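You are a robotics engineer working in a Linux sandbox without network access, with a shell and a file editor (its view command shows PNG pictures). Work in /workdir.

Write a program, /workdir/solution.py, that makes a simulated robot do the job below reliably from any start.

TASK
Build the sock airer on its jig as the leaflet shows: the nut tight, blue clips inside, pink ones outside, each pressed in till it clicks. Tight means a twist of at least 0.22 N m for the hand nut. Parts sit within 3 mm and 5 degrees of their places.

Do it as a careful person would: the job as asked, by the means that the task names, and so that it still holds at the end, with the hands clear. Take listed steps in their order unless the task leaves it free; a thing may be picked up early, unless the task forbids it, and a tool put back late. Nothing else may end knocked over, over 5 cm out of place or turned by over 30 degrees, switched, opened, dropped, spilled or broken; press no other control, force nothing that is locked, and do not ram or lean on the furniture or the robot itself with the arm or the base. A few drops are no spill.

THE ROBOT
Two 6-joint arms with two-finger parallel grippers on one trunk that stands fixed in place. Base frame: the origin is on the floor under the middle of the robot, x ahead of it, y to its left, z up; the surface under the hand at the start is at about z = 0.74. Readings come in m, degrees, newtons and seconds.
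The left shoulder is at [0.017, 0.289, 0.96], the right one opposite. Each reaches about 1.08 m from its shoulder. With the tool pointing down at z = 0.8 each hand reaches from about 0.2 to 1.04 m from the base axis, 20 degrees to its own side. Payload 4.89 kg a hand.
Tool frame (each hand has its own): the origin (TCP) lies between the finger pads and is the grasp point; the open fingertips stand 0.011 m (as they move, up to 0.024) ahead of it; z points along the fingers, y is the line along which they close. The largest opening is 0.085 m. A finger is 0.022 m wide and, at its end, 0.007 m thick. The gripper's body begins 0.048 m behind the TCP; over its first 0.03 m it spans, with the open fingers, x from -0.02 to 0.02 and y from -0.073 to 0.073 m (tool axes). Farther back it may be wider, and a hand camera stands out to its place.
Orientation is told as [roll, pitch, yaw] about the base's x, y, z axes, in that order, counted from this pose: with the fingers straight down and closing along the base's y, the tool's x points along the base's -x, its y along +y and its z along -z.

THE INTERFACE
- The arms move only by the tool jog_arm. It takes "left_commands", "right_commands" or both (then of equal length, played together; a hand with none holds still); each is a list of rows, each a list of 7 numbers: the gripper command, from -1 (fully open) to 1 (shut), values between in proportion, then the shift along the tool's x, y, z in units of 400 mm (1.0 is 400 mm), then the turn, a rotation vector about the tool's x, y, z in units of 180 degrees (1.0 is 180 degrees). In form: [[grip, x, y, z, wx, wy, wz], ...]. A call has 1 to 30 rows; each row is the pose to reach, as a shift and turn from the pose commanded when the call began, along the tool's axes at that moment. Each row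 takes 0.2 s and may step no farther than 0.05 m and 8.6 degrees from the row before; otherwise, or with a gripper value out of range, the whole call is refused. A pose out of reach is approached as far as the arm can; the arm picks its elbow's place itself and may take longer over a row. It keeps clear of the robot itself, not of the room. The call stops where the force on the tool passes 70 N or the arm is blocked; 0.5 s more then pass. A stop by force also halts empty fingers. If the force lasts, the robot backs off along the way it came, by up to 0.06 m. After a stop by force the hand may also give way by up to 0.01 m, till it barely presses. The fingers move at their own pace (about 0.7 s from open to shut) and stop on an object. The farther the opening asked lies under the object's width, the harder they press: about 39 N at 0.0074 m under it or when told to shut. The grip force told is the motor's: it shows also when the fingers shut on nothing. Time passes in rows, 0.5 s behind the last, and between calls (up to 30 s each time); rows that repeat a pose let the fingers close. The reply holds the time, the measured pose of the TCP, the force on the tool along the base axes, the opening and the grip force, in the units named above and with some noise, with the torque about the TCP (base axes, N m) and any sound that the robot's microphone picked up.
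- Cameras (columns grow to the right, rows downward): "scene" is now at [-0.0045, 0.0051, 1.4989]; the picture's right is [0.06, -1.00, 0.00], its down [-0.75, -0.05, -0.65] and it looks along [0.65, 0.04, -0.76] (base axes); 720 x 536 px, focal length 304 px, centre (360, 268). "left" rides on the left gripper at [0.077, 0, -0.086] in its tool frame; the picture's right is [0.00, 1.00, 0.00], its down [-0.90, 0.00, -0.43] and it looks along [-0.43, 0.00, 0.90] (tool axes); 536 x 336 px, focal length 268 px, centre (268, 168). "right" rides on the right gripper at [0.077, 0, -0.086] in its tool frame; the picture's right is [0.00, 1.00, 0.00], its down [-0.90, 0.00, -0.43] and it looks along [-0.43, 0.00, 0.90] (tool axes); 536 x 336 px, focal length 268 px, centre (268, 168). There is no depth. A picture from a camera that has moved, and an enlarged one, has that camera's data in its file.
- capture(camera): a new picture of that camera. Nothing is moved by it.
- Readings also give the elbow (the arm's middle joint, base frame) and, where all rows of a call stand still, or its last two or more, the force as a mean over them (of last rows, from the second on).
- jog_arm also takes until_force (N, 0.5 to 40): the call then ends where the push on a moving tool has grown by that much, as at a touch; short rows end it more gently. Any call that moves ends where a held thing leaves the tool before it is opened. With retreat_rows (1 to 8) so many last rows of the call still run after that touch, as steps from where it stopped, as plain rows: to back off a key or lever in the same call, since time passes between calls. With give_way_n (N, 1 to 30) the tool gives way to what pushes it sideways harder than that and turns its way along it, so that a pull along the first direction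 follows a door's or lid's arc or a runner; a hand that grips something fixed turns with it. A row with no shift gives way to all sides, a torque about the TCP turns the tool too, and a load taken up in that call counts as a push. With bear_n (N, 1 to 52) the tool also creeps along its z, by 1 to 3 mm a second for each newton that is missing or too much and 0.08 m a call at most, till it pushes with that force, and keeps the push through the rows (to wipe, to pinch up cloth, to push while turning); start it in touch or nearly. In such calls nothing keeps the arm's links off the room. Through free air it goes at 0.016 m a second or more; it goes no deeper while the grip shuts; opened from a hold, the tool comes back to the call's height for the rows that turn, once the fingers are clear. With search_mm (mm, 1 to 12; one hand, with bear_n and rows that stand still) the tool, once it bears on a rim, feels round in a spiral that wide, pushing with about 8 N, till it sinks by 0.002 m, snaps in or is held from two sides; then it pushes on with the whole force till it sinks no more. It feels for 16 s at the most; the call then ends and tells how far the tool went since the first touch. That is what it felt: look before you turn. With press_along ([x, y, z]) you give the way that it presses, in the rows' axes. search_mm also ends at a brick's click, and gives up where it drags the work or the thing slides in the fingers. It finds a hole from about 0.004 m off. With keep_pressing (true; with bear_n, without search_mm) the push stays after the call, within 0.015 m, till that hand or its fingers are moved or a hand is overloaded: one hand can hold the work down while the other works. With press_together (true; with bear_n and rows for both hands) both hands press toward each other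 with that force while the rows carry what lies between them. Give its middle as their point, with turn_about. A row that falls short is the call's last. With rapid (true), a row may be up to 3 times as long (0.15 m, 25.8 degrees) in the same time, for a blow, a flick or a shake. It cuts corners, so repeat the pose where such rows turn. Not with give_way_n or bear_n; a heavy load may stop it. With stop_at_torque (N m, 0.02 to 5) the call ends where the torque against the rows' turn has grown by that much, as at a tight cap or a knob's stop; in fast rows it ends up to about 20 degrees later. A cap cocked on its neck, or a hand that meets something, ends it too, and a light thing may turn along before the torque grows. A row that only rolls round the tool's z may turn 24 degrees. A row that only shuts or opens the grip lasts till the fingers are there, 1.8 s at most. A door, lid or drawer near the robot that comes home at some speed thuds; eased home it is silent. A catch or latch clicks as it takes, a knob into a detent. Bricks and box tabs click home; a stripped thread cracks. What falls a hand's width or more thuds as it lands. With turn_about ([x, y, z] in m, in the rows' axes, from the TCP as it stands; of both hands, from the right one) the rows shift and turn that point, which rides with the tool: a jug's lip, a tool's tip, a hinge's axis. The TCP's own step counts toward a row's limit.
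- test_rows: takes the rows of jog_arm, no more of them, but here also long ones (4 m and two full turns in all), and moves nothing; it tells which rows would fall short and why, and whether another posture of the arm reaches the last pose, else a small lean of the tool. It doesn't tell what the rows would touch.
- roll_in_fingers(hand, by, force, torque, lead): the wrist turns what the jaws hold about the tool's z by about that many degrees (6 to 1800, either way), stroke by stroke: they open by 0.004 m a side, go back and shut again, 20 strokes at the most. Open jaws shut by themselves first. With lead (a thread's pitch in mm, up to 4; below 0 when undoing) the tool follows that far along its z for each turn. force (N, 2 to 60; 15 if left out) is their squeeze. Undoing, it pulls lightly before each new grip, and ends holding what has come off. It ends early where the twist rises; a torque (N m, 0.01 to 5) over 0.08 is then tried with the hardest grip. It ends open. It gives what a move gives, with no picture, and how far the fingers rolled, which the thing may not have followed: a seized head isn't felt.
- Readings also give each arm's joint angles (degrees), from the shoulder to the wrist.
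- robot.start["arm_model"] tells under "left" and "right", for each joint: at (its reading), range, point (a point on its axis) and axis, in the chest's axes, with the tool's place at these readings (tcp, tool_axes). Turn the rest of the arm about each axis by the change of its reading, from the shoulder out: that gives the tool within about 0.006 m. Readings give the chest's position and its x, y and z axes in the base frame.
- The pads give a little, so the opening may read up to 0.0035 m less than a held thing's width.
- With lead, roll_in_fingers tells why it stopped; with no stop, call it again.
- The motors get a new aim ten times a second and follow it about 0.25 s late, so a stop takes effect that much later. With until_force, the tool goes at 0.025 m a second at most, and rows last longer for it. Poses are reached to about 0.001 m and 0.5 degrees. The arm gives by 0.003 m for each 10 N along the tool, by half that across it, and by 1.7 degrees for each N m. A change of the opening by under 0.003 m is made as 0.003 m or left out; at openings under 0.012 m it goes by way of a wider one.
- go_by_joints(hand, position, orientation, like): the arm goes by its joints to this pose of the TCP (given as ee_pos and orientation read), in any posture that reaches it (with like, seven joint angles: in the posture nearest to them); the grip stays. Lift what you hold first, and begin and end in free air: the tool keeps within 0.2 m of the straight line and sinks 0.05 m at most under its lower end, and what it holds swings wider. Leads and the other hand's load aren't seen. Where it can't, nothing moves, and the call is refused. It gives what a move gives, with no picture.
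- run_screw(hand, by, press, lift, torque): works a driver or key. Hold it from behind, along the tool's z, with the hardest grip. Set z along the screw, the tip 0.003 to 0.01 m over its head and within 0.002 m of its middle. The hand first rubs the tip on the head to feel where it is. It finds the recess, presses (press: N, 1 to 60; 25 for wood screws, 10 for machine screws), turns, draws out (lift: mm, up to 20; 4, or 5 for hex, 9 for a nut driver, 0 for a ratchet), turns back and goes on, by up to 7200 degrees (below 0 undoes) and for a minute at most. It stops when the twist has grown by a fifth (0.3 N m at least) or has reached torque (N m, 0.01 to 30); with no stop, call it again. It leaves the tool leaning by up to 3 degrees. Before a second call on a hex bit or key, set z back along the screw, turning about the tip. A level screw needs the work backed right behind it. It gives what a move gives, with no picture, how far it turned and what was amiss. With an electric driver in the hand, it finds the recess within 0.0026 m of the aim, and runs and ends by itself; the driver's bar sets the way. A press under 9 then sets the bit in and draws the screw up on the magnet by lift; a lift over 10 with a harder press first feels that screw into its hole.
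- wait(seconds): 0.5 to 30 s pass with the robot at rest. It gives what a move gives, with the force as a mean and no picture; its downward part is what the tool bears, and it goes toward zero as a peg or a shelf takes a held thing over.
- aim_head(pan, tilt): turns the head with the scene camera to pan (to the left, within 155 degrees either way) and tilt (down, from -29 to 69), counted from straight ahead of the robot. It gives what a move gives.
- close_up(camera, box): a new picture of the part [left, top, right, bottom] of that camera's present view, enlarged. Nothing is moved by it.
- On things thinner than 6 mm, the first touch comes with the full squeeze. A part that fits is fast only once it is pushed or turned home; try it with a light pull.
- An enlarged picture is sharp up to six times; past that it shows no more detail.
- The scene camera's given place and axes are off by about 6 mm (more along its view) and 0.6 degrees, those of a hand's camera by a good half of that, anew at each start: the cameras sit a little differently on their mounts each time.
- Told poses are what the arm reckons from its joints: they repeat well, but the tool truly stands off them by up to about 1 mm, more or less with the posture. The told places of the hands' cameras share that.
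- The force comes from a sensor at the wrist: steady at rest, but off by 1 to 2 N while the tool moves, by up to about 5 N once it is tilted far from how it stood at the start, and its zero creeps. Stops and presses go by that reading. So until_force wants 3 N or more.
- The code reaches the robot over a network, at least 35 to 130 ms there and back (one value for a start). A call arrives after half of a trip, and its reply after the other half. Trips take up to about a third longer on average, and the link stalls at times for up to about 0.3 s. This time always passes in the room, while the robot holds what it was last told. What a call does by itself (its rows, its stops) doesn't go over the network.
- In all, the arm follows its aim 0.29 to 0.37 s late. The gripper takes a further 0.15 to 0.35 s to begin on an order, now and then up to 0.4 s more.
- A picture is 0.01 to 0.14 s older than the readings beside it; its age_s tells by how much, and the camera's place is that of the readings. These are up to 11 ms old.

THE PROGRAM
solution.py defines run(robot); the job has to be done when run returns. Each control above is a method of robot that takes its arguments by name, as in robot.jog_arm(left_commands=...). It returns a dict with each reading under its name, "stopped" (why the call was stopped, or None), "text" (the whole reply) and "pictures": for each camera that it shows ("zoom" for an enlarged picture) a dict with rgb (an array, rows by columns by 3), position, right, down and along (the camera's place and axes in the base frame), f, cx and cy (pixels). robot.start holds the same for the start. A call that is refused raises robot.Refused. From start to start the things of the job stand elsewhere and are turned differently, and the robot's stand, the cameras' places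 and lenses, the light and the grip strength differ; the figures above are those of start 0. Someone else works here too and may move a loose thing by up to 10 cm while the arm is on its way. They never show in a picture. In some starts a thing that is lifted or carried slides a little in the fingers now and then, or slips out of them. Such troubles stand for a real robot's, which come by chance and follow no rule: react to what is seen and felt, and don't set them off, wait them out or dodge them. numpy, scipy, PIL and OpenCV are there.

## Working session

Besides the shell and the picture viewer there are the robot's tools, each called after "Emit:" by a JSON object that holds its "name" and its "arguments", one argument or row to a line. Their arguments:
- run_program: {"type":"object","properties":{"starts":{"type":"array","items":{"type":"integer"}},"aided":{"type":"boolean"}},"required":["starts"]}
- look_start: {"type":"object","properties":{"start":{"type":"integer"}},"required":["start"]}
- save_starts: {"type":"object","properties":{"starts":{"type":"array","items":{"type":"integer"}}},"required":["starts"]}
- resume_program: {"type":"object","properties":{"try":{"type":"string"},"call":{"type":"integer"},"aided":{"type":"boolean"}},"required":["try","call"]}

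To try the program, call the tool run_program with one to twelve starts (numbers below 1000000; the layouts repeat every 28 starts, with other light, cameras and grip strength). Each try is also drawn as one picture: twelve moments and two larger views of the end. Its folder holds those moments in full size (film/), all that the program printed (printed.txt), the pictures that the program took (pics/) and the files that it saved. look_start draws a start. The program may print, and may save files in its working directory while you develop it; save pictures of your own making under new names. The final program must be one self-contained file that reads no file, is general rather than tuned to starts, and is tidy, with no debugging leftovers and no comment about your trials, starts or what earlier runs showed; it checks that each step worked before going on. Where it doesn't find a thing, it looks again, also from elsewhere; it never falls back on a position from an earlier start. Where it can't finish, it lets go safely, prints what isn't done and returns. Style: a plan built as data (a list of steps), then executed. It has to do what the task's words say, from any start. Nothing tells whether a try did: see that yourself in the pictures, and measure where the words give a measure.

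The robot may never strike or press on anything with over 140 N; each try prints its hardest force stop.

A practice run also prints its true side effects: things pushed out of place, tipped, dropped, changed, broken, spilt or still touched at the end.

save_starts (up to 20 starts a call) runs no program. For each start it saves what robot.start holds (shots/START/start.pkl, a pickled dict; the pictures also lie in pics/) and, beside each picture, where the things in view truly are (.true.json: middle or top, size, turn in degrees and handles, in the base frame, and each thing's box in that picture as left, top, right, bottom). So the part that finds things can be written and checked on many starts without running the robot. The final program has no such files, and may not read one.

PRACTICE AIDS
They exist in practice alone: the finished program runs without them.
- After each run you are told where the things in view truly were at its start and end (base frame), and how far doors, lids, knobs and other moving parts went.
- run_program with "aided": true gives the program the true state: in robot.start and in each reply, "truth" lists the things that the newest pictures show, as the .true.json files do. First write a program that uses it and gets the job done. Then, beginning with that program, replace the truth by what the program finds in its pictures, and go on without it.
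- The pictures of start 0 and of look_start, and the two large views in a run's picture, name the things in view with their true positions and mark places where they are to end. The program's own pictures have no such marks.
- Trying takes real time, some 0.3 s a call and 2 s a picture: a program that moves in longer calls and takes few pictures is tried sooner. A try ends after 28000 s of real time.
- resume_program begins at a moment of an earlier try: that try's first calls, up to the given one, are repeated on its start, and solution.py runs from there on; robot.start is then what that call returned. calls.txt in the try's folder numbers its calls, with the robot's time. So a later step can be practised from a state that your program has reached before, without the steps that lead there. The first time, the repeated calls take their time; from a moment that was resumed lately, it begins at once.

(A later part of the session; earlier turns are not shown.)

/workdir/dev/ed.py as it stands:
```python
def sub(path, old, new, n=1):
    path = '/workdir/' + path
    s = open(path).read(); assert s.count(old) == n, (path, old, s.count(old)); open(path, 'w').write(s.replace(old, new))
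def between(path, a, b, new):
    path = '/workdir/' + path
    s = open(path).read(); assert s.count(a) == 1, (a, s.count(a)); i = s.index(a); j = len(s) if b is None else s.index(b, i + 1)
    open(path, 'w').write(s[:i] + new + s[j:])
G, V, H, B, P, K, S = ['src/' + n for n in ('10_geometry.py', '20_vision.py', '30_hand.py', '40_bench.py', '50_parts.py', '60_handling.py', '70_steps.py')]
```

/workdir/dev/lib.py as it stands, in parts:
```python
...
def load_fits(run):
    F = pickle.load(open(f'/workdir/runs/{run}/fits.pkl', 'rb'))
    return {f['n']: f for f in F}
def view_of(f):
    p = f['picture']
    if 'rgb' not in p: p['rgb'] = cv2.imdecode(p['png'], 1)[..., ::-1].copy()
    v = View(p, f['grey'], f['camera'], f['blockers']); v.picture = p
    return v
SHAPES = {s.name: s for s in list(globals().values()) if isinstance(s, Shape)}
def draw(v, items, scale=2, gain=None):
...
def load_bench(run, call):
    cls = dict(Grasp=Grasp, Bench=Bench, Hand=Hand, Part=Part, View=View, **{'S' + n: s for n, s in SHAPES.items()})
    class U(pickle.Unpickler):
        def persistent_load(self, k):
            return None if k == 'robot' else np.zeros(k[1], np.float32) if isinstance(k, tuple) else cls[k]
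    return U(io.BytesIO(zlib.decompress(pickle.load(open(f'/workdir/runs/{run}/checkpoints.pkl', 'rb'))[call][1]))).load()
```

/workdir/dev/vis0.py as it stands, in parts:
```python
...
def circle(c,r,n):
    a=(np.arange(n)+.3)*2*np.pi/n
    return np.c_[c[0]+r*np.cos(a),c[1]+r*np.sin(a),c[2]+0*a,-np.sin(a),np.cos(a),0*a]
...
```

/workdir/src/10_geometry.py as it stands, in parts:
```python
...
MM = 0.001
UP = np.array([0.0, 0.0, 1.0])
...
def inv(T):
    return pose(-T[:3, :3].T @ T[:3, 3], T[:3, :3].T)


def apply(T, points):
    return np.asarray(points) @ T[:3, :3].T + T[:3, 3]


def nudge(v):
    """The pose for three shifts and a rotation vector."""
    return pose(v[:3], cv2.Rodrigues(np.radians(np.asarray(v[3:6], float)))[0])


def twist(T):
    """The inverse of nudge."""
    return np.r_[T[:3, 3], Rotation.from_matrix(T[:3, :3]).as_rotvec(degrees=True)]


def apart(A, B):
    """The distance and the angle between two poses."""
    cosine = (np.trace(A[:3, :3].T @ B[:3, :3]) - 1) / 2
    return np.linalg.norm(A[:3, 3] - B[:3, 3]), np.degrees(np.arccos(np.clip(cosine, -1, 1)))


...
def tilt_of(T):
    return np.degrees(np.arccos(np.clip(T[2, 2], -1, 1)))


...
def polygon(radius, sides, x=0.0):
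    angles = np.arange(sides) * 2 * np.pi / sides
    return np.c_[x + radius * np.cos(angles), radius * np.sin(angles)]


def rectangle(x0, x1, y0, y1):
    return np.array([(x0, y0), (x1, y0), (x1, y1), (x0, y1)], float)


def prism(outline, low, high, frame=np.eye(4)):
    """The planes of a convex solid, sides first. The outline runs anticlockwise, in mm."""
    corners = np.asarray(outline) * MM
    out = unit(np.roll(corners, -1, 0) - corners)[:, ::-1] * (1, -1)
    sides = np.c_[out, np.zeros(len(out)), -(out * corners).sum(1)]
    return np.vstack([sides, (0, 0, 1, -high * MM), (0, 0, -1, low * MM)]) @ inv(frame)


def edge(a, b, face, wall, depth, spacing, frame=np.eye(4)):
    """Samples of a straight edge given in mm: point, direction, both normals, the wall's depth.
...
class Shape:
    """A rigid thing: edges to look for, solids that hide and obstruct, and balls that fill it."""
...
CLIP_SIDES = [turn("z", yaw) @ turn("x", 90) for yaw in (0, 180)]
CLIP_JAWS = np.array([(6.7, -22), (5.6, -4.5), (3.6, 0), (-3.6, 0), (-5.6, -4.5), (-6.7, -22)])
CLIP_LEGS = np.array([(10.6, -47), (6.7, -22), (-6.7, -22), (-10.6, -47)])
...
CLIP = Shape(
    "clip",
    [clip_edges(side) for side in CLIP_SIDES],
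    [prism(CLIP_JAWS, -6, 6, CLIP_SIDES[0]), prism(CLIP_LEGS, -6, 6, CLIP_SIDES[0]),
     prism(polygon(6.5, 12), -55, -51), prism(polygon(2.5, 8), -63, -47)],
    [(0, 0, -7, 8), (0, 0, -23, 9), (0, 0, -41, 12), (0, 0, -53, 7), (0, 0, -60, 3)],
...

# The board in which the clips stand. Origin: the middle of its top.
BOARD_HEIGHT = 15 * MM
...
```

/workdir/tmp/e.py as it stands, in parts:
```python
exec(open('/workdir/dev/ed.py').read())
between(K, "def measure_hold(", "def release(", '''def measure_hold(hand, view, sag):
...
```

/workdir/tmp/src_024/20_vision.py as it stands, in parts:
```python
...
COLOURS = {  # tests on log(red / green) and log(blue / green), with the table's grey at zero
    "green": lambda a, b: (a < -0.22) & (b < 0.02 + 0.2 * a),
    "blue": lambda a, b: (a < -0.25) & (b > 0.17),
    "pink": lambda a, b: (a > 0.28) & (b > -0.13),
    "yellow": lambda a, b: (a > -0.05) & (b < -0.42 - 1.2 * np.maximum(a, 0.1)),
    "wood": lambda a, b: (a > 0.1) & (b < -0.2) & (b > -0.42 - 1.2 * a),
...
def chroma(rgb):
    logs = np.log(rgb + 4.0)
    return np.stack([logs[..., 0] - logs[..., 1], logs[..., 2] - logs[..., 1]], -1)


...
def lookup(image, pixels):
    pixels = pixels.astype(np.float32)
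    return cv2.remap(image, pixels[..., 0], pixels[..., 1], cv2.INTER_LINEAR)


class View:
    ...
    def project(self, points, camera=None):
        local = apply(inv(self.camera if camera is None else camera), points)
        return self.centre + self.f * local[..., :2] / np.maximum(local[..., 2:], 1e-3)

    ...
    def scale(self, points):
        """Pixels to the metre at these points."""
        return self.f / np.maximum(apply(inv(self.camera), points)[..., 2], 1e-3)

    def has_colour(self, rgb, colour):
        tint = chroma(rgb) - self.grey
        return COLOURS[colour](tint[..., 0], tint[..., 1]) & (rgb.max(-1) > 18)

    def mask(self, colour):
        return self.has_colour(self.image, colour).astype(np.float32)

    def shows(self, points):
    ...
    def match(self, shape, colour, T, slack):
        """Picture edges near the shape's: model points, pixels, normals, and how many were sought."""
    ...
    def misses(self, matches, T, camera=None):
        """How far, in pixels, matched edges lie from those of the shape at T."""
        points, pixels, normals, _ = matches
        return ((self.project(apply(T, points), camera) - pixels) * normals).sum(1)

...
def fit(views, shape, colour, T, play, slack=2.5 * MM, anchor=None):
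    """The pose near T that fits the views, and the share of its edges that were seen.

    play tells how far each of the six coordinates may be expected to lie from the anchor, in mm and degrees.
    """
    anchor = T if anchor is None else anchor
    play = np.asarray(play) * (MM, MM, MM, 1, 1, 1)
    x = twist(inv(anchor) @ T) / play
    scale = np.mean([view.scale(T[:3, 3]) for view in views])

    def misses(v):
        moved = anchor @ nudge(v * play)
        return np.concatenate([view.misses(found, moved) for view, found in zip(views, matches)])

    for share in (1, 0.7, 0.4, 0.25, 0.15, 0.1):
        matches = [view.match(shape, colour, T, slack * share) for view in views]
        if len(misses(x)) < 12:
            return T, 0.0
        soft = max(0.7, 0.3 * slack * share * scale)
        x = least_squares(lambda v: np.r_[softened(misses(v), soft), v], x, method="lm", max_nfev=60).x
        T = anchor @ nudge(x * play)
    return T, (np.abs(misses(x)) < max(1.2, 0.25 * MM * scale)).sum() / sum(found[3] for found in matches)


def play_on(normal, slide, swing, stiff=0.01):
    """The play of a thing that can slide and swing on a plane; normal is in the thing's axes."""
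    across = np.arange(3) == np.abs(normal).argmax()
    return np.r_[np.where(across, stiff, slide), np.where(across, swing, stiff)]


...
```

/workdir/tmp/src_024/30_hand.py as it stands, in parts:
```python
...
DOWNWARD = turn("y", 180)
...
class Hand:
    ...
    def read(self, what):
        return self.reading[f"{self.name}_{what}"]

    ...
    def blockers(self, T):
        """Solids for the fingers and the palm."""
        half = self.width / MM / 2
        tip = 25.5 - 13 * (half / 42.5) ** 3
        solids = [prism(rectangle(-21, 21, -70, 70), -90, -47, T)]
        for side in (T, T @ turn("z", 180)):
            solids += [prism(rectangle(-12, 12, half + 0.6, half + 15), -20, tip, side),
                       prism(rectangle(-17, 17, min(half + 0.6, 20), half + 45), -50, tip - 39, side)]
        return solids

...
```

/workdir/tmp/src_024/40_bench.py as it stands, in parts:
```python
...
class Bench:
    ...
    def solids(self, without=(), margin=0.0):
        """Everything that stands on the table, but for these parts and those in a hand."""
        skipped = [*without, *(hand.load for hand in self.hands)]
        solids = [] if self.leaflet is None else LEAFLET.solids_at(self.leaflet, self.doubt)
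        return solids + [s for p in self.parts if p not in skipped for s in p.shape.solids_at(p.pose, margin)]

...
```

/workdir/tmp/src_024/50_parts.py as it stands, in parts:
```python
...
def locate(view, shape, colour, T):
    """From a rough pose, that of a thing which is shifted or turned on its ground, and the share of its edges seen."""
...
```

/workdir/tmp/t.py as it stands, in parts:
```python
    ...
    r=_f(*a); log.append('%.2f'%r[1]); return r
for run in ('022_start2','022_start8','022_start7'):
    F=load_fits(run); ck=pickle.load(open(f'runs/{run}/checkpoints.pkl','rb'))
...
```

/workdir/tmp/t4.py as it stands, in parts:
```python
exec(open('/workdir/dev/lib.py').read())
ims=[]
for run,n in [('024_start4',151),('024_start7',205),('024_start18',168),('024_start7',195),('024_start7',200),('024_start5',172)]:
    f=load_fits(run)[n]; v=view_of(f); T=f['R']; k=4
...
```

Emit:
{"name": "resume_program", "arguments": {
  "try": "024_start4",
  "call": 368,
  "aided": true
}}

```text
start 4: the program ran to its end; ended at 1078 s after 62 calls; force stops 0; side effects: none; picture: runs/025_start4/film.png
truly, at the start (base frame, m): airer arm middle [0.537, 0.1, 0.747], turned 4.0 degrees; airer arm middle [0.677, 0.156, 0.747], turned 13.0 degrees; airer arm middle [0.596, 0.277, 0.747], turned -1.0 degrees; airer arm middle [0.71, 0.227, 0.747], turned 13.0 degrees; airer arm middle [0.45, 0.029, 0.747], turned -23.0 degrees; airer arm middle [0.712, 0.368, 0.747], turned -51.0 degrees; sock clip middle [0.788, -0.36, 0.778], turned 34.0 degrees; sock clip middle [0.745, -0.39, 0.778], turned 34.0 degrees; sock clip middle [0.677, -0.381, 0.778], turned 34.0 degrees; sock clip middle [0.762, -0.322, 0.778], turned 34.0 degrees; sock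 clip middle [0.625, -0.305, 0.778], turned 34.0 degrees; sock clip middle [0.651, -0.343, 0.778], turned 34.0 degrees; sock clip middle [0.668, -0.276, 0.778], turned 34.0 degrees; sock clip middle [0.72, -0.352, 0.778], turned 34.0 degrees; sock clip middle [0.736, -0.284, 0.778], turned 34.0 degrees; sock clip middle [0.694, -0.314, 0.778], turned 34.0 degrees
truly, at the end (base frame, m): airer arm middle [0.697, -0.138, 0.825], turned -27.0 degrees; airer arm middle [0.695, -0.058, 0.825], turned 32.0 degrees; airer arm middle [0.554, -0.062, 0.825], turned 153.0 degrees; airer arm middle [0.557, -0.143, 0.825], turned -147.0 degrees; airer arm middle [0.625, -0.019, 0.825], turned 91.0 degrees; airer arm middle [0.627, -0.181, 0.825], turned -88.0 degrees; sock clip middle [0.627, -0.178, 0.854], turned 92.0 degrees; sock clip middle [0.56, -0.141, 0.854], turned 33.0 degrees; sock clip middle [0.557, -0.063, 0.854], turned 152.0 degrees; sock clip middle [0.692, -0.06, 0.854], turned 32.0 degrees; sock clip middle [0.694, -0.137, 0.854], turned -28.0 degrees; sock clip middle [0.625, -0.022, 0.854], turned 91.0 degrees; sock clip middle [0.624, 0.032, 0.854], turned 91.0 degrees; sock clip middle [0.509, -0.038, 0.854], turned 151.0 degrees; sock clip middle [0.742, -0.162, 0.854], turned -28.0 degrees; sock clip middle [0.738, -0.031, 0.854], turned 32.0 degrees
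CRASH Trouble('the right hand did not get where it was sent: None')
```

```bash
cd /workdir && grep -E "LEVEL|bear_n|force': (26|30|33|40)|HOLD|PRESS|TROUBLE|LINE_UP" runs/025_start4/log.txt | sed -E "s/'press_along': \[[^]]*\]//" | cut -c1-420; grep -B6 -m1 TROUBLE runs/025_start4/log.txt | cut -c1-200
```

```text
MEASURE_HOLD -> [-0.8 0.2 4.0 | -0.31 -0.04 180.00] key [-0.81 -0.18 67.  ]
LINE_UP -> in seat frame [-0.7 -0.3 12.0 | 0.01 -0.43 0.19] key err [-0.27 -0.27 11.99]
LEVEL [1.8 -0.1 7.7 | 0.01 -0.43 0.19]
    t959.5 r 3 {'bear_n': 10, 'search_mm': 5, } [0.6241, 0.0314, 0.8882] [0.2, -0.3, -89.2] F [-0.5, 1.8, 2.8] w 0.012 36.7 the right tool went since the first touch: [0.0, -0.0028, -0.0076] | heard: snap | stopped in row 3 (right hand): it sank and bears again, or is held from two sides; the commanded pose is now the measured one
LEVEL [-0.9 -0.3 0.1 | 0.11 0.27 0.09]
MEASURE_HOLD -> [-0.8 0.2 4.0 | -0.45 -0.16 179.99] key [-0.64 -0.31 66.97]
    t963.3 r 21 {'until_force': 26} [0.6253, 0.0317, 0.8881] [0.1, -0.4, -89.3] F [-1.1, 1.2, 3.0] w 0.012 36.6 stopped in row 15 (right hand): touch
LEVEL [-0.6 -1.6 0.0 | 0.35 0.24 -0.00]
    t967.5 r 21 {'until_force': 33} [0.6262, 0.0324, 0.8879] [0.2, -0.5, -89.6] F [-0.8, 0.9, 4.0] w 0.012 36.7 stopped in row 18 (right hand): touch
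LEVEL [0.1 -2.5 -0.2 | 0.25 0.34 -0.30]
    t972.5 r 21 {'until_force': 40} [0.6265, 0.0326, 0.8878] [0.3, -0.2, -89.5] F [-1.7, 0.3, 5.4] w 0.012 36.5 stopped in row 21 (right hand): touch
LEVEL [0.3 -2.8 -0.3 | 0.15 0.04 -0.20]
    t977.5 r 21 {'until_force': 40} [0.6263, 0.0327, 0.8878] [0.3, -0.1, -89.4] F [-1.1, 0.7, 5.1] w 0.012 36.5 stopped in row 21 (right hand): touch
LEVEL [0.4 -2.6 -0.3 | 0.15 -0.06 -0.10]
MEASURE_HOLD -> [-0.5 0.2 4.0 | 0.15 0.07 0.00] key [-0.47 -0.01 67.  ]
LINE_UP -> in seat frame [0.5 0.8 11.6 | -0.55 0.07 0.25] key err [ 0.4   0.23 11.59]
LEVEL [0.6 2.8 7.9 | -0.55 0.07 0.25]
    t1016.0 r 3 {'bear_n': 10, 'search_mm': 5, } [0.5059, -0.0396, 0.8894] [-0.9, 0.4, 151.8] F [0.0, 0.9, 3.5] w 0.012 36.9 the right tool went since the first touch: [-0.0023, -0.0012, -0.0065] | stopped in row 3 (right hand): it sank and bears again, or is held from two sides; the commanded pose is now the measured one
LEVEL [1.9 5.1 1.3 | -1.05 0.47 0.25]
MEASURE_HOLD -> [-0.5 0.2 4.0 | 0.22 0.26 0.00] key [-0.23 -0.09 66.98]
PRESS_HOME pink clip
    t1026.5 r 20 {'until_force': 30} [0.5105, -0.0349, 0.9087] [0.1, 0.3, 151.4] F [-1.5, 1.7, 3.6] w 0.0 29.6 heard: snap | stopped in row 12 (right hand): touch
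MEASURE_HOLD -> [0.2 0.2 2.8 | -0.07 0.00 0.01] key [ 0.2   0.23 65.8 ]
LINE_UP -> in seat frame [-0.0 -0.0 12.2 | -0.13 0.00 0.21] key err [-0.03 -0.19 12.19]
LEVEL [-2.5 -1.8 8.0 | -0.13 0.10 0.11]
    t1069.2 r 3 {'bear_n': 10, 'search_mm': 5, } [0.516, -0.1703, 0.8882] [0.0, 0.5, 32.5] F [0.0, 1.4, 2.6] w 0.012 37.0 the right tool went since the first touch: [0.0041, 0.0026, -0.0066] | stopped in row 3 (right hand): it sank and bears again, or is held from two sides; the commanded pose is now the measured one
LEVEL [2.2 -2.1 1.3 | 0.07 0.50 0.11]
MEASURE_HOLD -> [0.4 0.2 2.8 | 0.10 -0.00 0.00] key [ 0.35  0.05 65.82]
    t1070.8 r 3 {'bear_n': 25, } [0.5159, -0.1701, 0.887] [-0.1, 0.5, 32.6] F [-5.4, -0.7, 21.4] w 0.012 36.4 heard: snap
LEVEL [2.0 -1.8 0.1 | -0.20 0.50 0.21]
    t1072.2 r 3 {'bear_n': 35, } [0.516, -0.1701, 0.887] [-0.1, 0.5, 32.6] F [-7.3, -1.9, 35.2] w 0.012 36.5 
LEVEL [2.1 -1.9 0.1 | -0.20 0.50 0.21]
    t1073.5 r 3 {'bear_n': 45, } [0.5162, -0.17, 0.8869] [-0.2, 0.5, 32.6] F [-9.1, -2.7, 45.6] w 0.012 37.0 
LEVEL [2.3 -1.9 -0.0 | -0.30 0.50 0.21]
TROUBLE the right hand did not get where it was sent: None
    t1072.2 r 3 {'bear_n': 35, 'press_along': [-0.008726535498373813, 0.0017452619091421202, 0.9999604000354535]} [0.516, -0.1701, 0.887] [-0.1, 0.5, 32.6] F [-7.3, -1.9, 35.2] w 0.012 36.5 
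LEVEL [2.1 -1.9 0.1 | -0.20 0.50 0.21]
    t1073.5 r 3 {'bear_n': 45, 'press_along': [-0.008726535498373813, 0.0017452619091421202, 0.9999604000354535]} [0.5162, -0.17, 0.8869] [-0.2, 0.5, 32.6] F [-9.1, -2.7, 45.6] w 0.012 37.0 
LEVEL [2.3 -1.9 -0.0 | -0.30 0.50 0.21]
    t1075.9 r 2  [0.5161, -0.1702, 0.8871] [-0.1, 0.4, 32.6] F [-0.3, 0.8, 1.4] w 0.0236 0.2 
    t1077.7 r 5  [0.5163, -0.1704, 0.903] [-0.1, 0.3, 32.6] F [-0.4, 0.8, 1.3] w 0.0236 0.1 
TROUBLE the right hand did not get where it was sent: None
```

```bash
cd /workdir
cat > tmp/t5.py <<'EOF'
exec(open('/workdir/dev/lib.py').read())
names='x0 x1 z1 x2 z2 x3 z3 t g x4'.split()
p=np.array([3.4,6,-5,7,-25,10.4,-46.5,6,0.4,6.6])
def E_(a,b,face,wall,n,frame):
    return edge(a,b,face,wall,0,np.linalg.norm(np.subtract(a,b))/(n+.5),frame)
def model(p):
    x0,x1,z1,x2,z2,x3,z3,t,g,x4=p; out=[]; cls=[]
    for side in CLIP_SIDES:
        prof=[(x4,z3),(x3,z3),(x2,z2),(x1,z1),(x0,0),(g,0)]
        for k,(a,b,n) in enumerate(zip(prof,prof[1:],(3,20,18,4,3))):
            for z in (-t,t): out.append(E_((*a,z),(*b,z),(0,0,z),(b[1]-a[1],a[0]-b[0],0),n,side)); cls+=['long%d'%k]*n
        for k,(at,face,wall) in enumerate([((x3,z3),(25,3.9,0),(0,-1,0)),((x0,0),(0,1,0),(5,2.6,0)),((g,0),(0,1,0),(-1,0,0)),((x1,z1),(5,2.6,0),(20,1,0))]):
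            out.append(E_((*at,-5),(*at,5),face,wall,14,side)); cls+=['cross%d'%k]*14
    return np.vstack(out),np.array(cls)
def shape(p):
    x0,x1,z1,x2,z2,x3,z3,t,g,x4=p
    return Shape('clip',[model(p)[0]],[prism([(x2,z2),(x1,z1),(x0,0),(-x0,0),(-x1,z1),(-x2,z2)],-t,t,CLIP_SIDES[0]),prism([(x3,z3),(x2,z2),(-x2,z2),(-x3,z3)],-t,t,CLIP_SIDES[0])]+CLIP.solids[2:])
sets=[]
for run in ['024_start4','024_start5','024_start7','024_start18','022_start2','022_start8','022_start9']:
    try: F=load_fits(run)
    except Exception: continue
    L=[f for f in F.values() if f['shape']=='clip' and f['colour']]
    done=set(); multi=0
    for i,f in enumerate(L):
        if id(f['picture']) in done: continue
        if f['play'] is None:
            grp=L[i:i+5]; done|={id(g['picture']) for g in grp}; multi+=1
            if multi<4: sets.append((run,'multi',[view_of(g) for g in grp],f['colour'],f['R'],[5]*6))
        elif f['seen']>0.6 and tilt_of(f['R'])<1:
            done.add(id(f['picture'])); sets.append((run,'stand',[view_of(f)],f['colour'],f['R'],play_on(UP,20,10)))
print(len(sets))
for it in range(3):
    Sh=shape(p); E,cls=model(p); dE=np.array([(model(p+np.eye(len(p))[k]*1e-3)[0][:,:3]-E[:,:3])/1e-3 for k in range(len(p))])
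    H=np.eye(len(p))*3; gvec=np.zeros(len(p)); seen=[]; res={}
    for run,kind,views,col,T,play in sets:
        T,s=fit(views,Sh,col,T,play,1.5*MM); seen.append((kind,s))
        r=[];Jp=[];Jx=[]
        for v in views:
            M=v.match(Sh,col,T,0.6*MM); idx=np.array([np.linalg.norm(E[:,:3]-q,axis=1).argmin() for q in M[0]]); r0=v.misses(M,T)
            r.append(r0); Jp.append(np.array([(v.misses((M[0]+dE[k][idx]*.01,*M[1:]),T)-r0)/.01 for k in range(len(p))]).T)
            Jx.append(np.array([(v.misses(M,T@nudge(np.eye(6)[k]*play[k]*(MM if k<3 else 1)*1e-3))-r0)/1e-3 for k in range(6)]).T)
            for c,e in zip(cls[idx],r0/v.scale(apply(T,M[0]))/MM): res.setdefault((kind,c),[]).append(e); res.setdefault((run,c),[]).append(e)
        r,Jp,Jx=np.concatenate(r),np.vstack(Jp),np.vstack(Jx); w=1/(1+r**2)
        A=Jx.T@(w[:,None]*Jx)+np.eye(6); Bm=Jx.T@(w[:,None]*Jp)
        H+=Jp.T@(w[:,None]*Jp)-Bm.T@np.linalg.solve(A,Bm); gvec+=Jp.T@(w*r)-Bm.T@np.linalg.solve(A,Jx.T@(w*r))
    p=p-np.linalg.solve(H,gvec)
    print(dict(zip(names,p.round(2).tolist())), {k:np.percentile([s for kk,s in seen if kk==k],(0,50)).round(2).tolist() for k in ('multi','stand')})
print(np.sqrt(np.diag(np.linalg.inv(H))))
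for g in sorted({k[0] for k in res}): print(g,' '.join('%s %.2f'%(k[1],np.median(v)) for k,v in sorted(res.items()) if k[0]==g))
EOF
python tmp/t5.py
```

```text
83
{'x0': 3.48, 'x1': 5.93, 'z1': -4.72, 'x2': 6.72, 'z2': -24.84, 'x3': 10.42, 'z3': -46.74, 't': 6.0, 'g': 0.41, 'x4': 6.6} {'multi': [0.79, 0.85], 'stand': [0.63, 0.98]}
{'x0': 3.55, 'x1': 5.92, 'z1': -4.65, 'x2': 6.63, 'z2': -24.6, 'x3': 10.41, 'z3': -46.79, 't': 6.0, 'g': 0.39, 'x4': 6.6} {'multi': [0.8, 0.88], 'stand': [0.63, 0.99]}
{'x0': 3.6, 'x1': 5.92, 'z1': -4.65, 'x2': 6.59, 'z2': -24.38, 'x3': 10.4, 'z3': -46.79, 't': 5.99, 'g': 0.37, 'x4': 6.6} {'multi': [0.81, 0.89], 'stand': [0.59, 0.99]}
[0.016 0.018 0.098 0.036 0.236 0.014 0.036 0.002 0.014 0.577]
022_start2 cross0 -0.01 cross1 -0.01 cross2 0.02 cross3 -0.02 long1 -0.00 long2 -0.01 long3 -0.01 long4 -0.00
022_start8 cross0 -0.04 cross1 -0.13 cross2 0.01 long1 0.06 long2 0.02 long3 0.01 long4 -0.03
024_start18 cross0 -0.11 cross1 -0.03 cross2 -0.02 long1 -0.03 long2 -0.03 long3 -0.03 long4 -0.02
024_start4 cross0 0.01 cross1 -0.00 cross2 0.02 cross3 0.03 long0 0.09 long1 -0.01 long2 0.01 long3 -0.00 long4 0.04
024_start5 cross0 -0.00 cross1 -0.04 cross2 0.05 long1 0.06 long2 0.04 long3 0.02 long4 0.01
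024_start7 cross0 0.04 cross1 0.03 cross2 -0.00 cross3 0.07 long0 0.12 long1 0.06 long2 0.03 long3 0.06 long4 0.01
multi cross0 0.13 cross1 -0.05 cross2 0.24 cross3 0.02 long0 0.11 long1 0.07 long2 0.01 long3 0.07 long4 0.04
stand cross0 -0.02 cross1 -0.03 cross2 0.00 cross3 0.03 long1 0.00 long2 0.01 long3 -0.01 long4 -0.00
```

```bash
cd /workdir && python - <<'EOF'
exec(open('dev/ed.py').read())
between(G,'CLIP_JAWS = ','# The board in which','''CLIP_PROFILE = np.array([(6.6, -46.8), (10.4, -46.8), (6.62, -24.5), (5.92, -4.65), (3.6, 0), (0.38, 0)])


def clip_edges(side):
    """The edges of one half of a clip: round both flat sides, and from one of them to the other."""
    walls = [(b[1] - a[1], a[0] - b[0], 0) for a, b in zip(CLIP_PROFILE, CLIP_PROFILE[1:])] + [(-1, 0, 0)]
    edges = []
    for a, b, wall, next_wall in zip(CLIP_PROFILE, CLIP_PROFILE[1:], walls, walls[1:]):
        edges += [edge((*a, z), (*b, z), (0, 0, z), wall, 0, 1.0, side) for z in (-6, 6)]
        edges += [edge((*b, -5), (*b, 5), wall, next_wall, 0, 0.6, side)] if np.cross(wall, next_wall)[2] > 0 else []
    return np.vstack(edges)


def both_halves(profile):
    return prism(np.vstack([profile, profile[::-1] * (-1, 1)]), -6, 6, CLIP_SIDES[0])


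CLIP = Shape(
    "clip",
    [clip_edges(side) for side in CLIP_SIDES],
    [both_halves(CLIP_PROFILE[2:5]), both_halves(CLIP_PROFILE[1:3]),
     prism(polygon(6.5, 12), -55, -51), prism(polygon(2.8, 8), -63, -47)],
    [(0, 0, -7, 8), (0, 0, -23, 9), (0, 0, -41, 12), (0, 0, -53, 7), (0, 0, -60, 3)],
    key=(0, 0, -63), handle=(13.2, 12, 23), lean=36, symmetry=180)

''')
sub(V,'''    def has_colour(self, rgb, colour):
        tint = chroma(rgb) - self.grey
        return COLOURS[colour](tint[..., 0], tint[..., 1]) & (rgb.max(-1) > 18)

    def mask(self, colour):
        return self.has_colour(self.image, colour).astype(np.float32)
''','''    def has_colour(self, rgb, colour, strength=0.4):
        """Where there is this share, at least, of the colour's usual strength; gloss and blur wash it out."""
        tint = (chroma(rgb) - self.grey) / strength
        return COLOURS[colour](tint[..., 0], tint[..., 1]) & (rgb.max(-1) > 18 * strength)

    def mask(self, colour):
        return self.has_colour(self.image, colour, 1.0).astype(np.float32)
''')
sub(H,'''            solids += [prism(rectangle(-12, 12, half + 0.6, half + 15), -20, tip, side),''','''            solids += [prism(rectangle(-12, 12, half - 0.7, half + 15), -20, tip, side),''')
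EOF
cat > tmp/t6.py <<'EOF'
exec(open('/workdir/dev/lib.py').read())
import sys
rows=[]
for run in ['024_start4','024_start5','024_start7','024_start18']:
    F=load_fits(run); ck=sorted(pickle.load(open(f'/workdir/runs/{run}/checkpoints.pkl','rb'))); b=load_bench(run,ck[-1]); done=set()
    for n,f in F.items():
        if f['shape']!='clip' or f['colour'] or id(f['picture']) in done: continue
        done.add(id(f['picture'])); v=view_of(f); T=f['T']
        h=min(b.hands,key=lambda h:abs(apply(inv(v.camera@inv(h.mount)),T[:3,3])[1])); tool=v.camera@inv(h.mount)
        h.reading=dict(h.reading); h.reading[h.name+'_grip_width']=0.012; v.blockers=h.blockers(tool)
        col=max(('pink','blue'),key=lambda c:lookup(v.mask(c),v.project(apply(T,[(0,0,-.03)]))[None]).sum())
        out='%s %d lean %3.0f'%(run[-7:],n,Rotation.from_matrix((inv(tool)@T@DOWNWARD)[:3,:3]).as_euler('xyz',degrees=True)[1])
        for c,play in ((col,(0.5,0.5,0.05,0.3,0.1,0.1)),(None,(0.5,0.5,0.05,0.3,0.1,0.1)),(col,(0.5,0.5,3,0.3,0.01,0.1)),(col,(0.05,0.5,3,0.3,0.01,0.1)),(col,(0.5,0.5,3,0.3,1,0.1))):
            R,s=fit([v],CLIP,c,T,play,1.8*MM); d=twist(inv(T)@R)
            out+=' | %.2f x%5.2f z%5.2f p%4.1f'%(s,d[0]/MM,d[2]/MM,d[4])
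        print(out)
EOF
python tmp/t6.py | grep -v -E "start4 (18[4-9]|19|20[0-8]|21[1-9]|22[0-4]|228|23[01])"
```

```text
_start4 128 lean   0 | 0.70 x-0.18 z 0.01 p 0.0 | 0.79 x-0.14 z 0.01 p 0.1 | 0.74 x-0.31 z 0.18 p-0.0 | 0.76 x-0.01 z-0.30 p 0.0 | 0.74 x-0.51 z 0.37 p-0.2
_start4 131 lean  -0 | 0.74 x-0.56 z 0.00 p 0.0 | 0.86 x-0.56 z 0.00 p 0.0 | 0.68 x-0.41 z-0.40 p 0.0 | 0.57 x-0.02 z-0.93 p 0.0 | 0.70 x-0.21 z-0.30 p 0.4
_start4 136 lean   0 | 0.88 x 0.14 z 0.02 p 0.1 | 0.88 x 0.14 z 0.02 p 0.1 | 0.89 x-0.27 z 0.54 p 0.0 | 0.88 x-0.02 z 0.21 p 0.0 | 0.88 x 0.15 z 0.12 p 0.3
_start4 141 lean   0 | 0.99 x 0.39 z-0.01 p-0.1 | 0.99 x 0.39 z-0.01 p-0.1 | 0.98 x 0.76 z-0.48 p-0.0 | 0.83 x 0.01 z 0.37 p-0.0 | 0.99 x 0.02 z 0.32 p-0.5
_start4 151 lean   0 | 0.82 x 0.27 z-0.01 p-0.1 | 0.82 x 0.27 z-0.01 p-0.1 | 0.82 x 0.72 z-0.54 p-0.0 | 0.66 x 0.01 z 0.24 p-0.0 | 0.82 x-0.29 z 0.52 p-0.8
_start4 156 lean   0 | 0.93 x-0.10 z-0.00 p-0.0 | 0.93 x-0.10 z-0.00 p-0.0 | 0.93 x-0.08 z-0.02 p-0.0 | 0.92 x-0.01 z-0.12 p 0.0 | 0.92 x-0.18 z 0.08 p-0.1
_start4 161 lean   0 | 0.90 x-0.19 z 0.01 p 0.1 | 0.95 x-0.20 z 0.01 p 0.1 | 0.90 x-0.50 z 0.43 p 0.0 | 0.88 x-0.03 z-0.13 p 0.0 | 0.89 x-0.08 z 0.04 p 0.4
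_start4 171 lean   0 | 0.81 x-0.24 z-0.00 p 0.0 | 0.81 x-0.24 z-0.00 p 0.0 | 0.81 x-0.20 z-0.06 p 0.0 | 0.81 x-0.02 z-0.31 p 0.0 | 0.81 x 0.01 z 0.31 p 0.5
_start4 176 lean   0 | 0.94 x-0.52 z-0.01 p-0.0 | 1.00 x-0.48 z-0.01 p-0.0 | 0.93 x-0.26 z-0.39 p 0.0 | 0.94 x-0.02 z-0.70 p 0.0 | 0.93 x-0.18 z-0.47 p 0.1
_start4 181 lean   0 | 0.93 x-0.29 z-0.01 p-0.0 | 0.98 x-0.28 z-0.01 p-0.0 | 0.94 x-0.06 z-0.37 p 0.0 | 0.94 x-0.00 z-0.44 p 0.0 | 0.95 x 0.26 z-0.68 p 0.3
_start4 209 lean   0 | 0.81 x 0.05 z-0.01 p-0.0 | 0.90 x 0.07 z-0.01 p-0.0 | 0.80 x 0.22 z-0.24 p 0.0 | 0.81 x 0.02 z 0.02 p-0.0 | 0.81 x 0.34 z-0.36 p 0.1
_start4 225 lean   0 | 0.84 x 0.06 z 0.01 p 0.1 | 0.85 x 0.12 z 0.02 p 0.1 | 0.82 x-0.24 z 0.43 p 0.0 | 0.84 x-0.02 z 0.14 p 0.0 | 0.82 x 0.21 z 0.06 p 0.4
_start4 235 lean   0 | 0.88 x-0.00 z 0.01 p 0.0 | 0.86 x 0.18 z 0.02 p 0.1 | 0.82 x-0.31 z 0.56 p 0.0 | 0.87 x-0.02 z 0.09 p 0.0 | 0.88 x 0.32 z 0.04 p 0.6
_start4 240 lean   0 | 0.87 x 0.24 z 0.02 p 0.1 | 0.87 x 0.24 z 0.02 p 0.1 | 0.86 x-0.20 z 0.56 p 0.0 | 0.87 x-0.01 z 0.33 p 0.0 | 0.87 x 0.25 z 0.10 p 0.4
_start5 164 lean   0 | 0.96 x 0.32 z 0.01 p 0.1 | 0.96 x 0.32 z 0.01 p 0.1 | 0.95 x 0.09 z 0.30 p 0.0 | 0.96 x 0.01 z 0.43 p-0.0 | 0.97 x 0.30 z 0.14 p 0.2
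_start5 167 lean  -0 | 0.89 x-0.91 z-0.02 p-0.1 | 0.89 x-0.91 z-0.02 p-0.1 | 0.84 x-0.43 z-0.69 p 0.0 | 0.84 x-0.03 z-1.19 p 0.0 | 0.80 x 0.10 z-0.36 p 1.0
_start5 172 lean  -0 | 0.81 x-0.06 z 0.01 p-0.1 | 0.81 x-0.06 z 0.01 p-0.1 | 1.00 x-0.66 z-1.57 p 0.0 | 0.81 x 0.01 z 0.12 p-0.0 | 1.00 x-0.03 z-0.85 p 0.5
_start5 177 lean   0 | 1.00 x 0.29 z 0.00 p 0.0 | 1.00 x 0.29 z 0.00 p 0.0 | 1.00 x 0.24 z 0.07 p-0.0 | 1.00 x 0.01 z 0.36 p-0.0 | 1.00 x 0.12 z 0.20 p-0.1
_start5 182 lean   0 | 0.87 x-0.06 z 0.01 p 0.1 | 0.87 x-0.06 z 0.01 p 0.1 | 0.84 x-0.35 z 0.35 p 0.0 | 0.85 x-0.02 z-0.04 p 0.0 | 0.84 x 0.08 z-0.09 p 0.3
_start5 187 lean   0 | 0.94 x 0.04 z 0.01 p-0.1 | 0.94 x 0.04 z 0.01 p-0.1 | 0.95 x 0.44 z 0.48 p-0.0 | 0.96 x 0.01 z-0.00 p-0.0 | 1.00 x-0.67 z-0.64 p-0.9
_start7 165 lean -12 | 0.91 x-0.11 z 0.00 p-0.0 | 0.91 x-0.11 z 0.00 p-0.0 | 0.88 x 0.06 z 0.13 p-0.0 | 0.89 x 0.00 z 0.08 p-0.0 | 0.78 x 0.02 z 0.03 p-0.0
_start7 170 lean  -0 | 1.00 x-0.19 z 0.01 p-0.1 | 1.00 x-0.19 z 0.01 p-0.1 | 1.00 x 0.02 z 0.31 p-0.0 | 1.00 x 0.00 z 0.28 p-0.0 | 1.00 x-0.03 z 0.25 p-0.0
_start7 175 lean  -0 | 0.83 x 0.00 z-0.01 p 0.1 | 0.99 x 0.04 z-0.01 p 0.1 | 0.96 x-0.36 z-0.60 p 0.0 | 0.85 x-0.02 z-0.04 p 0.0 | 0.96 x-0.10 z-0.29 p 0.2
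_start7 180 lean  -0 | 0.96 x 0.02 z 0.00 p-0.0 | 0.96 x 0.02 z 0.00 p-0.0 | 0.96 x 0.07 z 0.07 p-0.0 | 0.96 x 0.01 z-0.03 p-0.0 | 0.96 x-0.23 z-0.28 p-0.2
_start7 185 lean   0 | 0.94 x-0.22 z 0.02 p-0.2 | 0.94 x-0.22 z 0.02 p-0.2 | 0.99 x 0.52 z 1.02 p-0.0 | 0.95 x 0.03 z 0.38 p-0.0 | 0.97 x 0.17 z 0.62 p-0.2
_start7 190 lean  -6 | 0.62 x 0.14 z-0.01 p 0.0 | 0.95 x-0.14 z-0.00 p-0.0 | 0.68 x-0.23 z-0.40 p 0.0 | 0.62 x-0.00 z-0.17 p 0.0 | 0.74 x 0.09 z-0.14 p 0.4
_start7 195 lean  24 | 0.75 x 0.26 z-0.00 p 0.0 | 0.79 x 0.21 z 0.01 p-0.0 | 0.85 x-0.31 z-6.53 p 0.0 | 0.84 x-0.04 z-5.31 p 0.0 | 0.82 x 0.08 z-5.03 p 0.3
_start7 200 lean -12 | 0.91 x-0.24 z 0.02 p-0.1 | 0.91 x-0.24 z 0.02 p-0.1 | 0.91 x 0.13 z 0.36 p-0.0 | 0.90 x 0.01 z 0.25 p-0.0 | 0.91 x-0.17 z 0.15 p-0.3
_start7 205 lean  -0 | 0.87 x 0.17 z 0.01 p-0.0 | 0.87 x 0.17 z 0.01 p-0.0 | 0.88 x 0.35 z 0.27 p 0.0 | 0.91 x 0.03 z-0.20 p-0.0 | 0.85 x 0.40 z 0.34 p 0.0
_start7 210 lean  -0 | 0.90 x 0.51 z 0.01 p-0.1 | 0.90 x 0.50 z 0.01 p-0.1 | 0.91 x 0.96 z 0.63 p-0.0 | 0.74 x 0.02 z-0.54 p-0.0 | 0.90 x 0.18 z-0.27 p-0.6
_start7 222 lean  -0 | 0.78 x 0.24 z-0.03 p 0.0 | 0.78 x 0.24 z-0.03 p 0.0 | 0.88 x 0.18 z-1.37 p 0.0 | 0.89 x 0.14 z-1.52 p-0.0 | 0.93 x 0.27 z-1.37 p 0.1
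start18 148 lean   0 | 0.92 x 0.32 z 0.03 p 0.1 | 0.90 x 0.33 z 0.03 p 0.1 | 0.96 x-0.49 z 1.01 p 0.0 | 0.96 x-0.02 z 0.47 p 0.0 | 0.96 x-0.15 z 0.69 p 0.3
start18 153 lean   6 | 0.93 x 0.41 z 0.03 p 0.1 | 0.93 x 0.41 z 0.03 p 0.1 | 0.99 x-0.55 z 0.94 p 0.0 | 0.93 x-0.02 z 0.45 p 0.0 | 0.92 x-0.18 z 0.64 p 0.7
start18 158 lean   0 | 0.92 x 0.19 z 0.02 p 0.1 | 0.88 x 0.19 z 0.02 p 0.1 | 0.92 x-0.21 z 0.52 p 0.0 | 0.92 x-0.02 z 0.27 p 0.0 | 0.92 x-0.05 z 0.35 p 0.1
start18 163 lean   0 | 0.96 x 0.18 z 0.02 p 0.1 | 0.96 x 0.18 z 0.02 p 0.1 | 0.89 x-0.49 z 0.90 p 0.0 | 0.96 x-0.02 z 0.29 p 0.0 | 0.93 x-0.04 z 0.40 p 0.3
start18 168 lean   0 | 0.66 x 0.46 z 0.02 p 0.1 | 0.66 x 0.46 z 0.02 p 0.1 | 0.90 x-0.91 z 1.48 p 0.0 | 0.69 x-0.02 z 0.54 p 0.0 | 0.90 x 0.05 z 0.55 p 0.8
start18 173 lean   0 | 0.73 x 0.28 z 0.02 p 0.1 | 0.73 x 0.28 z 0.02 p 0.1 | 0.91 x-1.40 z 1.72 p 0.0 | 0.73 x-0.02 z 0.37 p 0.0 | 0.94 x-0.12 z 0.58 p 1.1
start18 178 lean   6 | 0.76 x 0.32 z 0.01 p 0.1 | 0.76 x 0.32 z 0.01 p 0.1 | 0.77 x-0.08 z 0.41 p 0.0 | 0.76 x-0.00 z 0.33 p 0.0 | 0.76 x 0.32 z 0.11 p 0.4
start18 183 lean   6 | 1.00 x-0.14 z 0.02 p 0.1 | 1.00 x-0.14 z 0.02 p 0.1 | 1.00 x-0.59 z 0.49 p 0.0 | 1.00 x-0.02 z-0.07 p 0.0 | 1.00 x-0.02 z 0.03 p 0.5
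start18 188 lean   0 | 0.99 x-0.47 z 0.02 p 0.1 | 0.99 x-0.47 z 0.02 p 0.1 | 0.99 x-1.20 z 0.87 p 0.0 | 0.76 x-0.02 z-0.39 p 0.0 | 0.98 x-0.16 z-0.17 p 0.8
start18 193 lean   0 | 0.90 x 0.09 z-0.00 p-0.1 | 0.90 x 0.09 z-0.00 p-0.1 | 0.88 x 0.24 z-0.19 p-0.0 | 0.91 x 0.02 z 0.09 p-0.0 | 0.90 x-0.15 z 0.24 p-0.3
start18 198 lean   0 | 0.96 x 0.54 z 0.04 p 0.2 | 0.96 x 0.54 z 0.04 p 0.2 | 0.99 x-0.31 z 1.07 p 0.0 | 0.98 x-0.03 z 0.70 p 0.0 | 0.99 x-0.00 z 0.76 p 0.2
start18 203 lean   0 | 0.72 x 0.40 z 0.02 p 0.1 | 0.72 x 0.40 z 0.02 p 0.1 | 0.94 x-1.13 z 1.66 p 0.0 | 0.73 x-0.02 z 0.48 p 0.0 | 0.95 x-0.13 z 0.66 p 0.8
```

```bash
cd /workdir && python - <<'EOF'
exec(open('dev/ed.py').read())
sub(V,"max(1.2, 0.25 * MM * scale)","max(1.2, 0.15 * slack * scale)")
EOF
cat > tmp/t7.py <<'EOF'
exec(open('/workdir/dev/lib.py').read())
import collections,sys
R=collections.defaultdict(list)
for d in sorted(glob.glob('/workdir/runs/024*')):
    run=d.split('/')[-1]; F=load_fits(run); done=set()
    for n,f in F.items():
        key=(id(f['picture']),f['shape'])
        if f['shape'] not in('clip','nut') or not f['colour'] or f['play'] is None or key in done or f['picture']['f']<300: continue
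        done.add(key); v=view_of(f); S=SHAPES[f['shape']]; slack=f['a'][0] if f['a'] else 0
        if slack==5*MM: T,s=locate(v,S,f['colour'],f['T'])
        else: T,s=fit([v],S,f['colour'],f['T'],f['play'],*f['a'])
        R[f['shape'],slack].append((round(s,2),'%s:%d d%.1f a%.1f'%(run[9:],n,apart(T,f['T'])[0]/MM,apart(T,f['T'])[1])))
for k,v in R.items(): print(k,len(v),'median',np.median([x[0] for x in v]),', '.join('%.2f %s'%x for x in sorted(v)[:14]))
EOF
python tmp/t7.py
```

```text
('nut', 0.005) 35 median 0.92 0.54 18:95 d0.9 a0.2, 0.58 18:88 d0.7 a0.5, 0.83 12:119 d0.1 a0.0, 0.83 18:102 d0.7 a0.0, 0.85 12:117 d0.5 a0.0, 0.85 12:137 d0.1 a0.0, 0.87 12:106 d0.5 a0.1, 0.87 12:153 d1.1 a0.1, 0.87 4:93 d0.4 a0.0, 0.87 5:136 d0.3 a0.7, 0.87 7:144 d0.6 a0.1, 0.88 12:155 d0.2 a0.0, 0.88 12:166 d0.3 a0.0, 0.88 5:104 d0.2 a0.0
('nut', 0.0018000000000000002) 32 median 0.895 0.78 7:146 d0.7 a0.2, 0.79 12:139 d1.4 a0.1, 0.81 12:157 d1.3 a0.1, 0.82 12:146 d1.3 a0.2, 0.82 5:140 d0.4 a0.0, 0.83 12:115 d1.0 a0.4, 0.83 12:121 d0.6 a0.3, 0.83 12:128 d0.5 a0.3, 0.83 5:127 d0.3 a0.3, 0.83 7:112 d0.6 a1.3, 0.84 12:164 d1.2 a0.1, 0.84 5:113 d0.8 a0.4, 0.84 7:105 d0.6 a1.3, 0.85 12:108 d1.1 a0.4
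('nut', 0.004) 9 median 0.94 0.36 4:106 d10.2 a7.9, 0.93 5:149 d6.1 a0.1, 0.93 7:149 d1.4 a0.5, 0.94 18:120 d1.6 a0.2, 0.94 4:105 d1.5 a0.5, 0.96 18:121 d6.0 a0.3, 0.96 4:107 d8.2 a0.6, 0.96 7:150 d6.5 a0.1, 0.98 5:148 d1.7 a0.2
('clip', 0.005) 101 median 0.77 0.41 4:453 d0.4 a1.6, 0.48 4:362 d0.3 a1.1, 0.51 4:285 d0.1 a2.7, 0.51 4:397 d0.4 a1.3, 0.52 4:425 d0.4 a1.9, 0.52 4:446 d0.6 a0.8, 0.53 4:376 d0.4 a1.4, 0.53 4:404 d0.2 a0.1, 0.54 4:271 d0.3 a0.5, 0.54 4:299 d0.4 a0.3, 0.54 4:390 d0.3 a1.6, 0.55 4:257 d0.2 a1.5, 0.55 4:320 d0.5 a0.3, 0.55 4:418 d0.3 a0.9
```

```bash
cd /workdir && cat >> dev/lib.py <<'EOF'
def matched(v, S, col, T, k=1.1, tol=0.4):
    im = draw(v, [], k)
    for u in (v.project(apply(T, v.edges(S, T)[0])) + .5) * k - .5: cv2.circle(im, tuple(u.round().astype(int)), 1, (255, 0, 0), -1)
    M = v.match(S, col, T, 0.5 * MM); d = v.misses(M, T); sc = v.scale(T[:3, 3])
    for u, e in zip((M[1] + .5) * k - .5, d): cv2.circle(im, tuple(u.round().astype(int)), 1, (0, 255, 0) if abs(e) < max(1.2, tol * MM * sc) else (0, 0, 255), -1)
    return im
def sheet(ims, cols):
    ims = list(ims)
    while len(ims) % cols: ims.append(ims[0] * 0)
    cv2.imwrite('/workdir/tmp/a.png', np.vstack([np.hstack(ims[k:k + cols]) for k in range(0, len(ims), cols)]))
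EOF
cat > tmp/t8.py <<'EOF'
exec(open('/workdir/dev/lib.py').read())
ims=[]
for run,n in [('024_start4',453),('024_start7',226),('024_start18',95)]:
    f=load_fits(run)[n]; v=view_of(f); S=SHAPES[f['shape']]; T,s=locate(v,S,f['colour'],f['T']); print(s)
    ims.append(matched(v,S,f['colour'],T,1.7)[:,150:-150])
sheet(ims,3)
EOF
python tmp/t8.py
```

```text
0.4088050314465409
0.8315217391304348
0.5384615384615384
```

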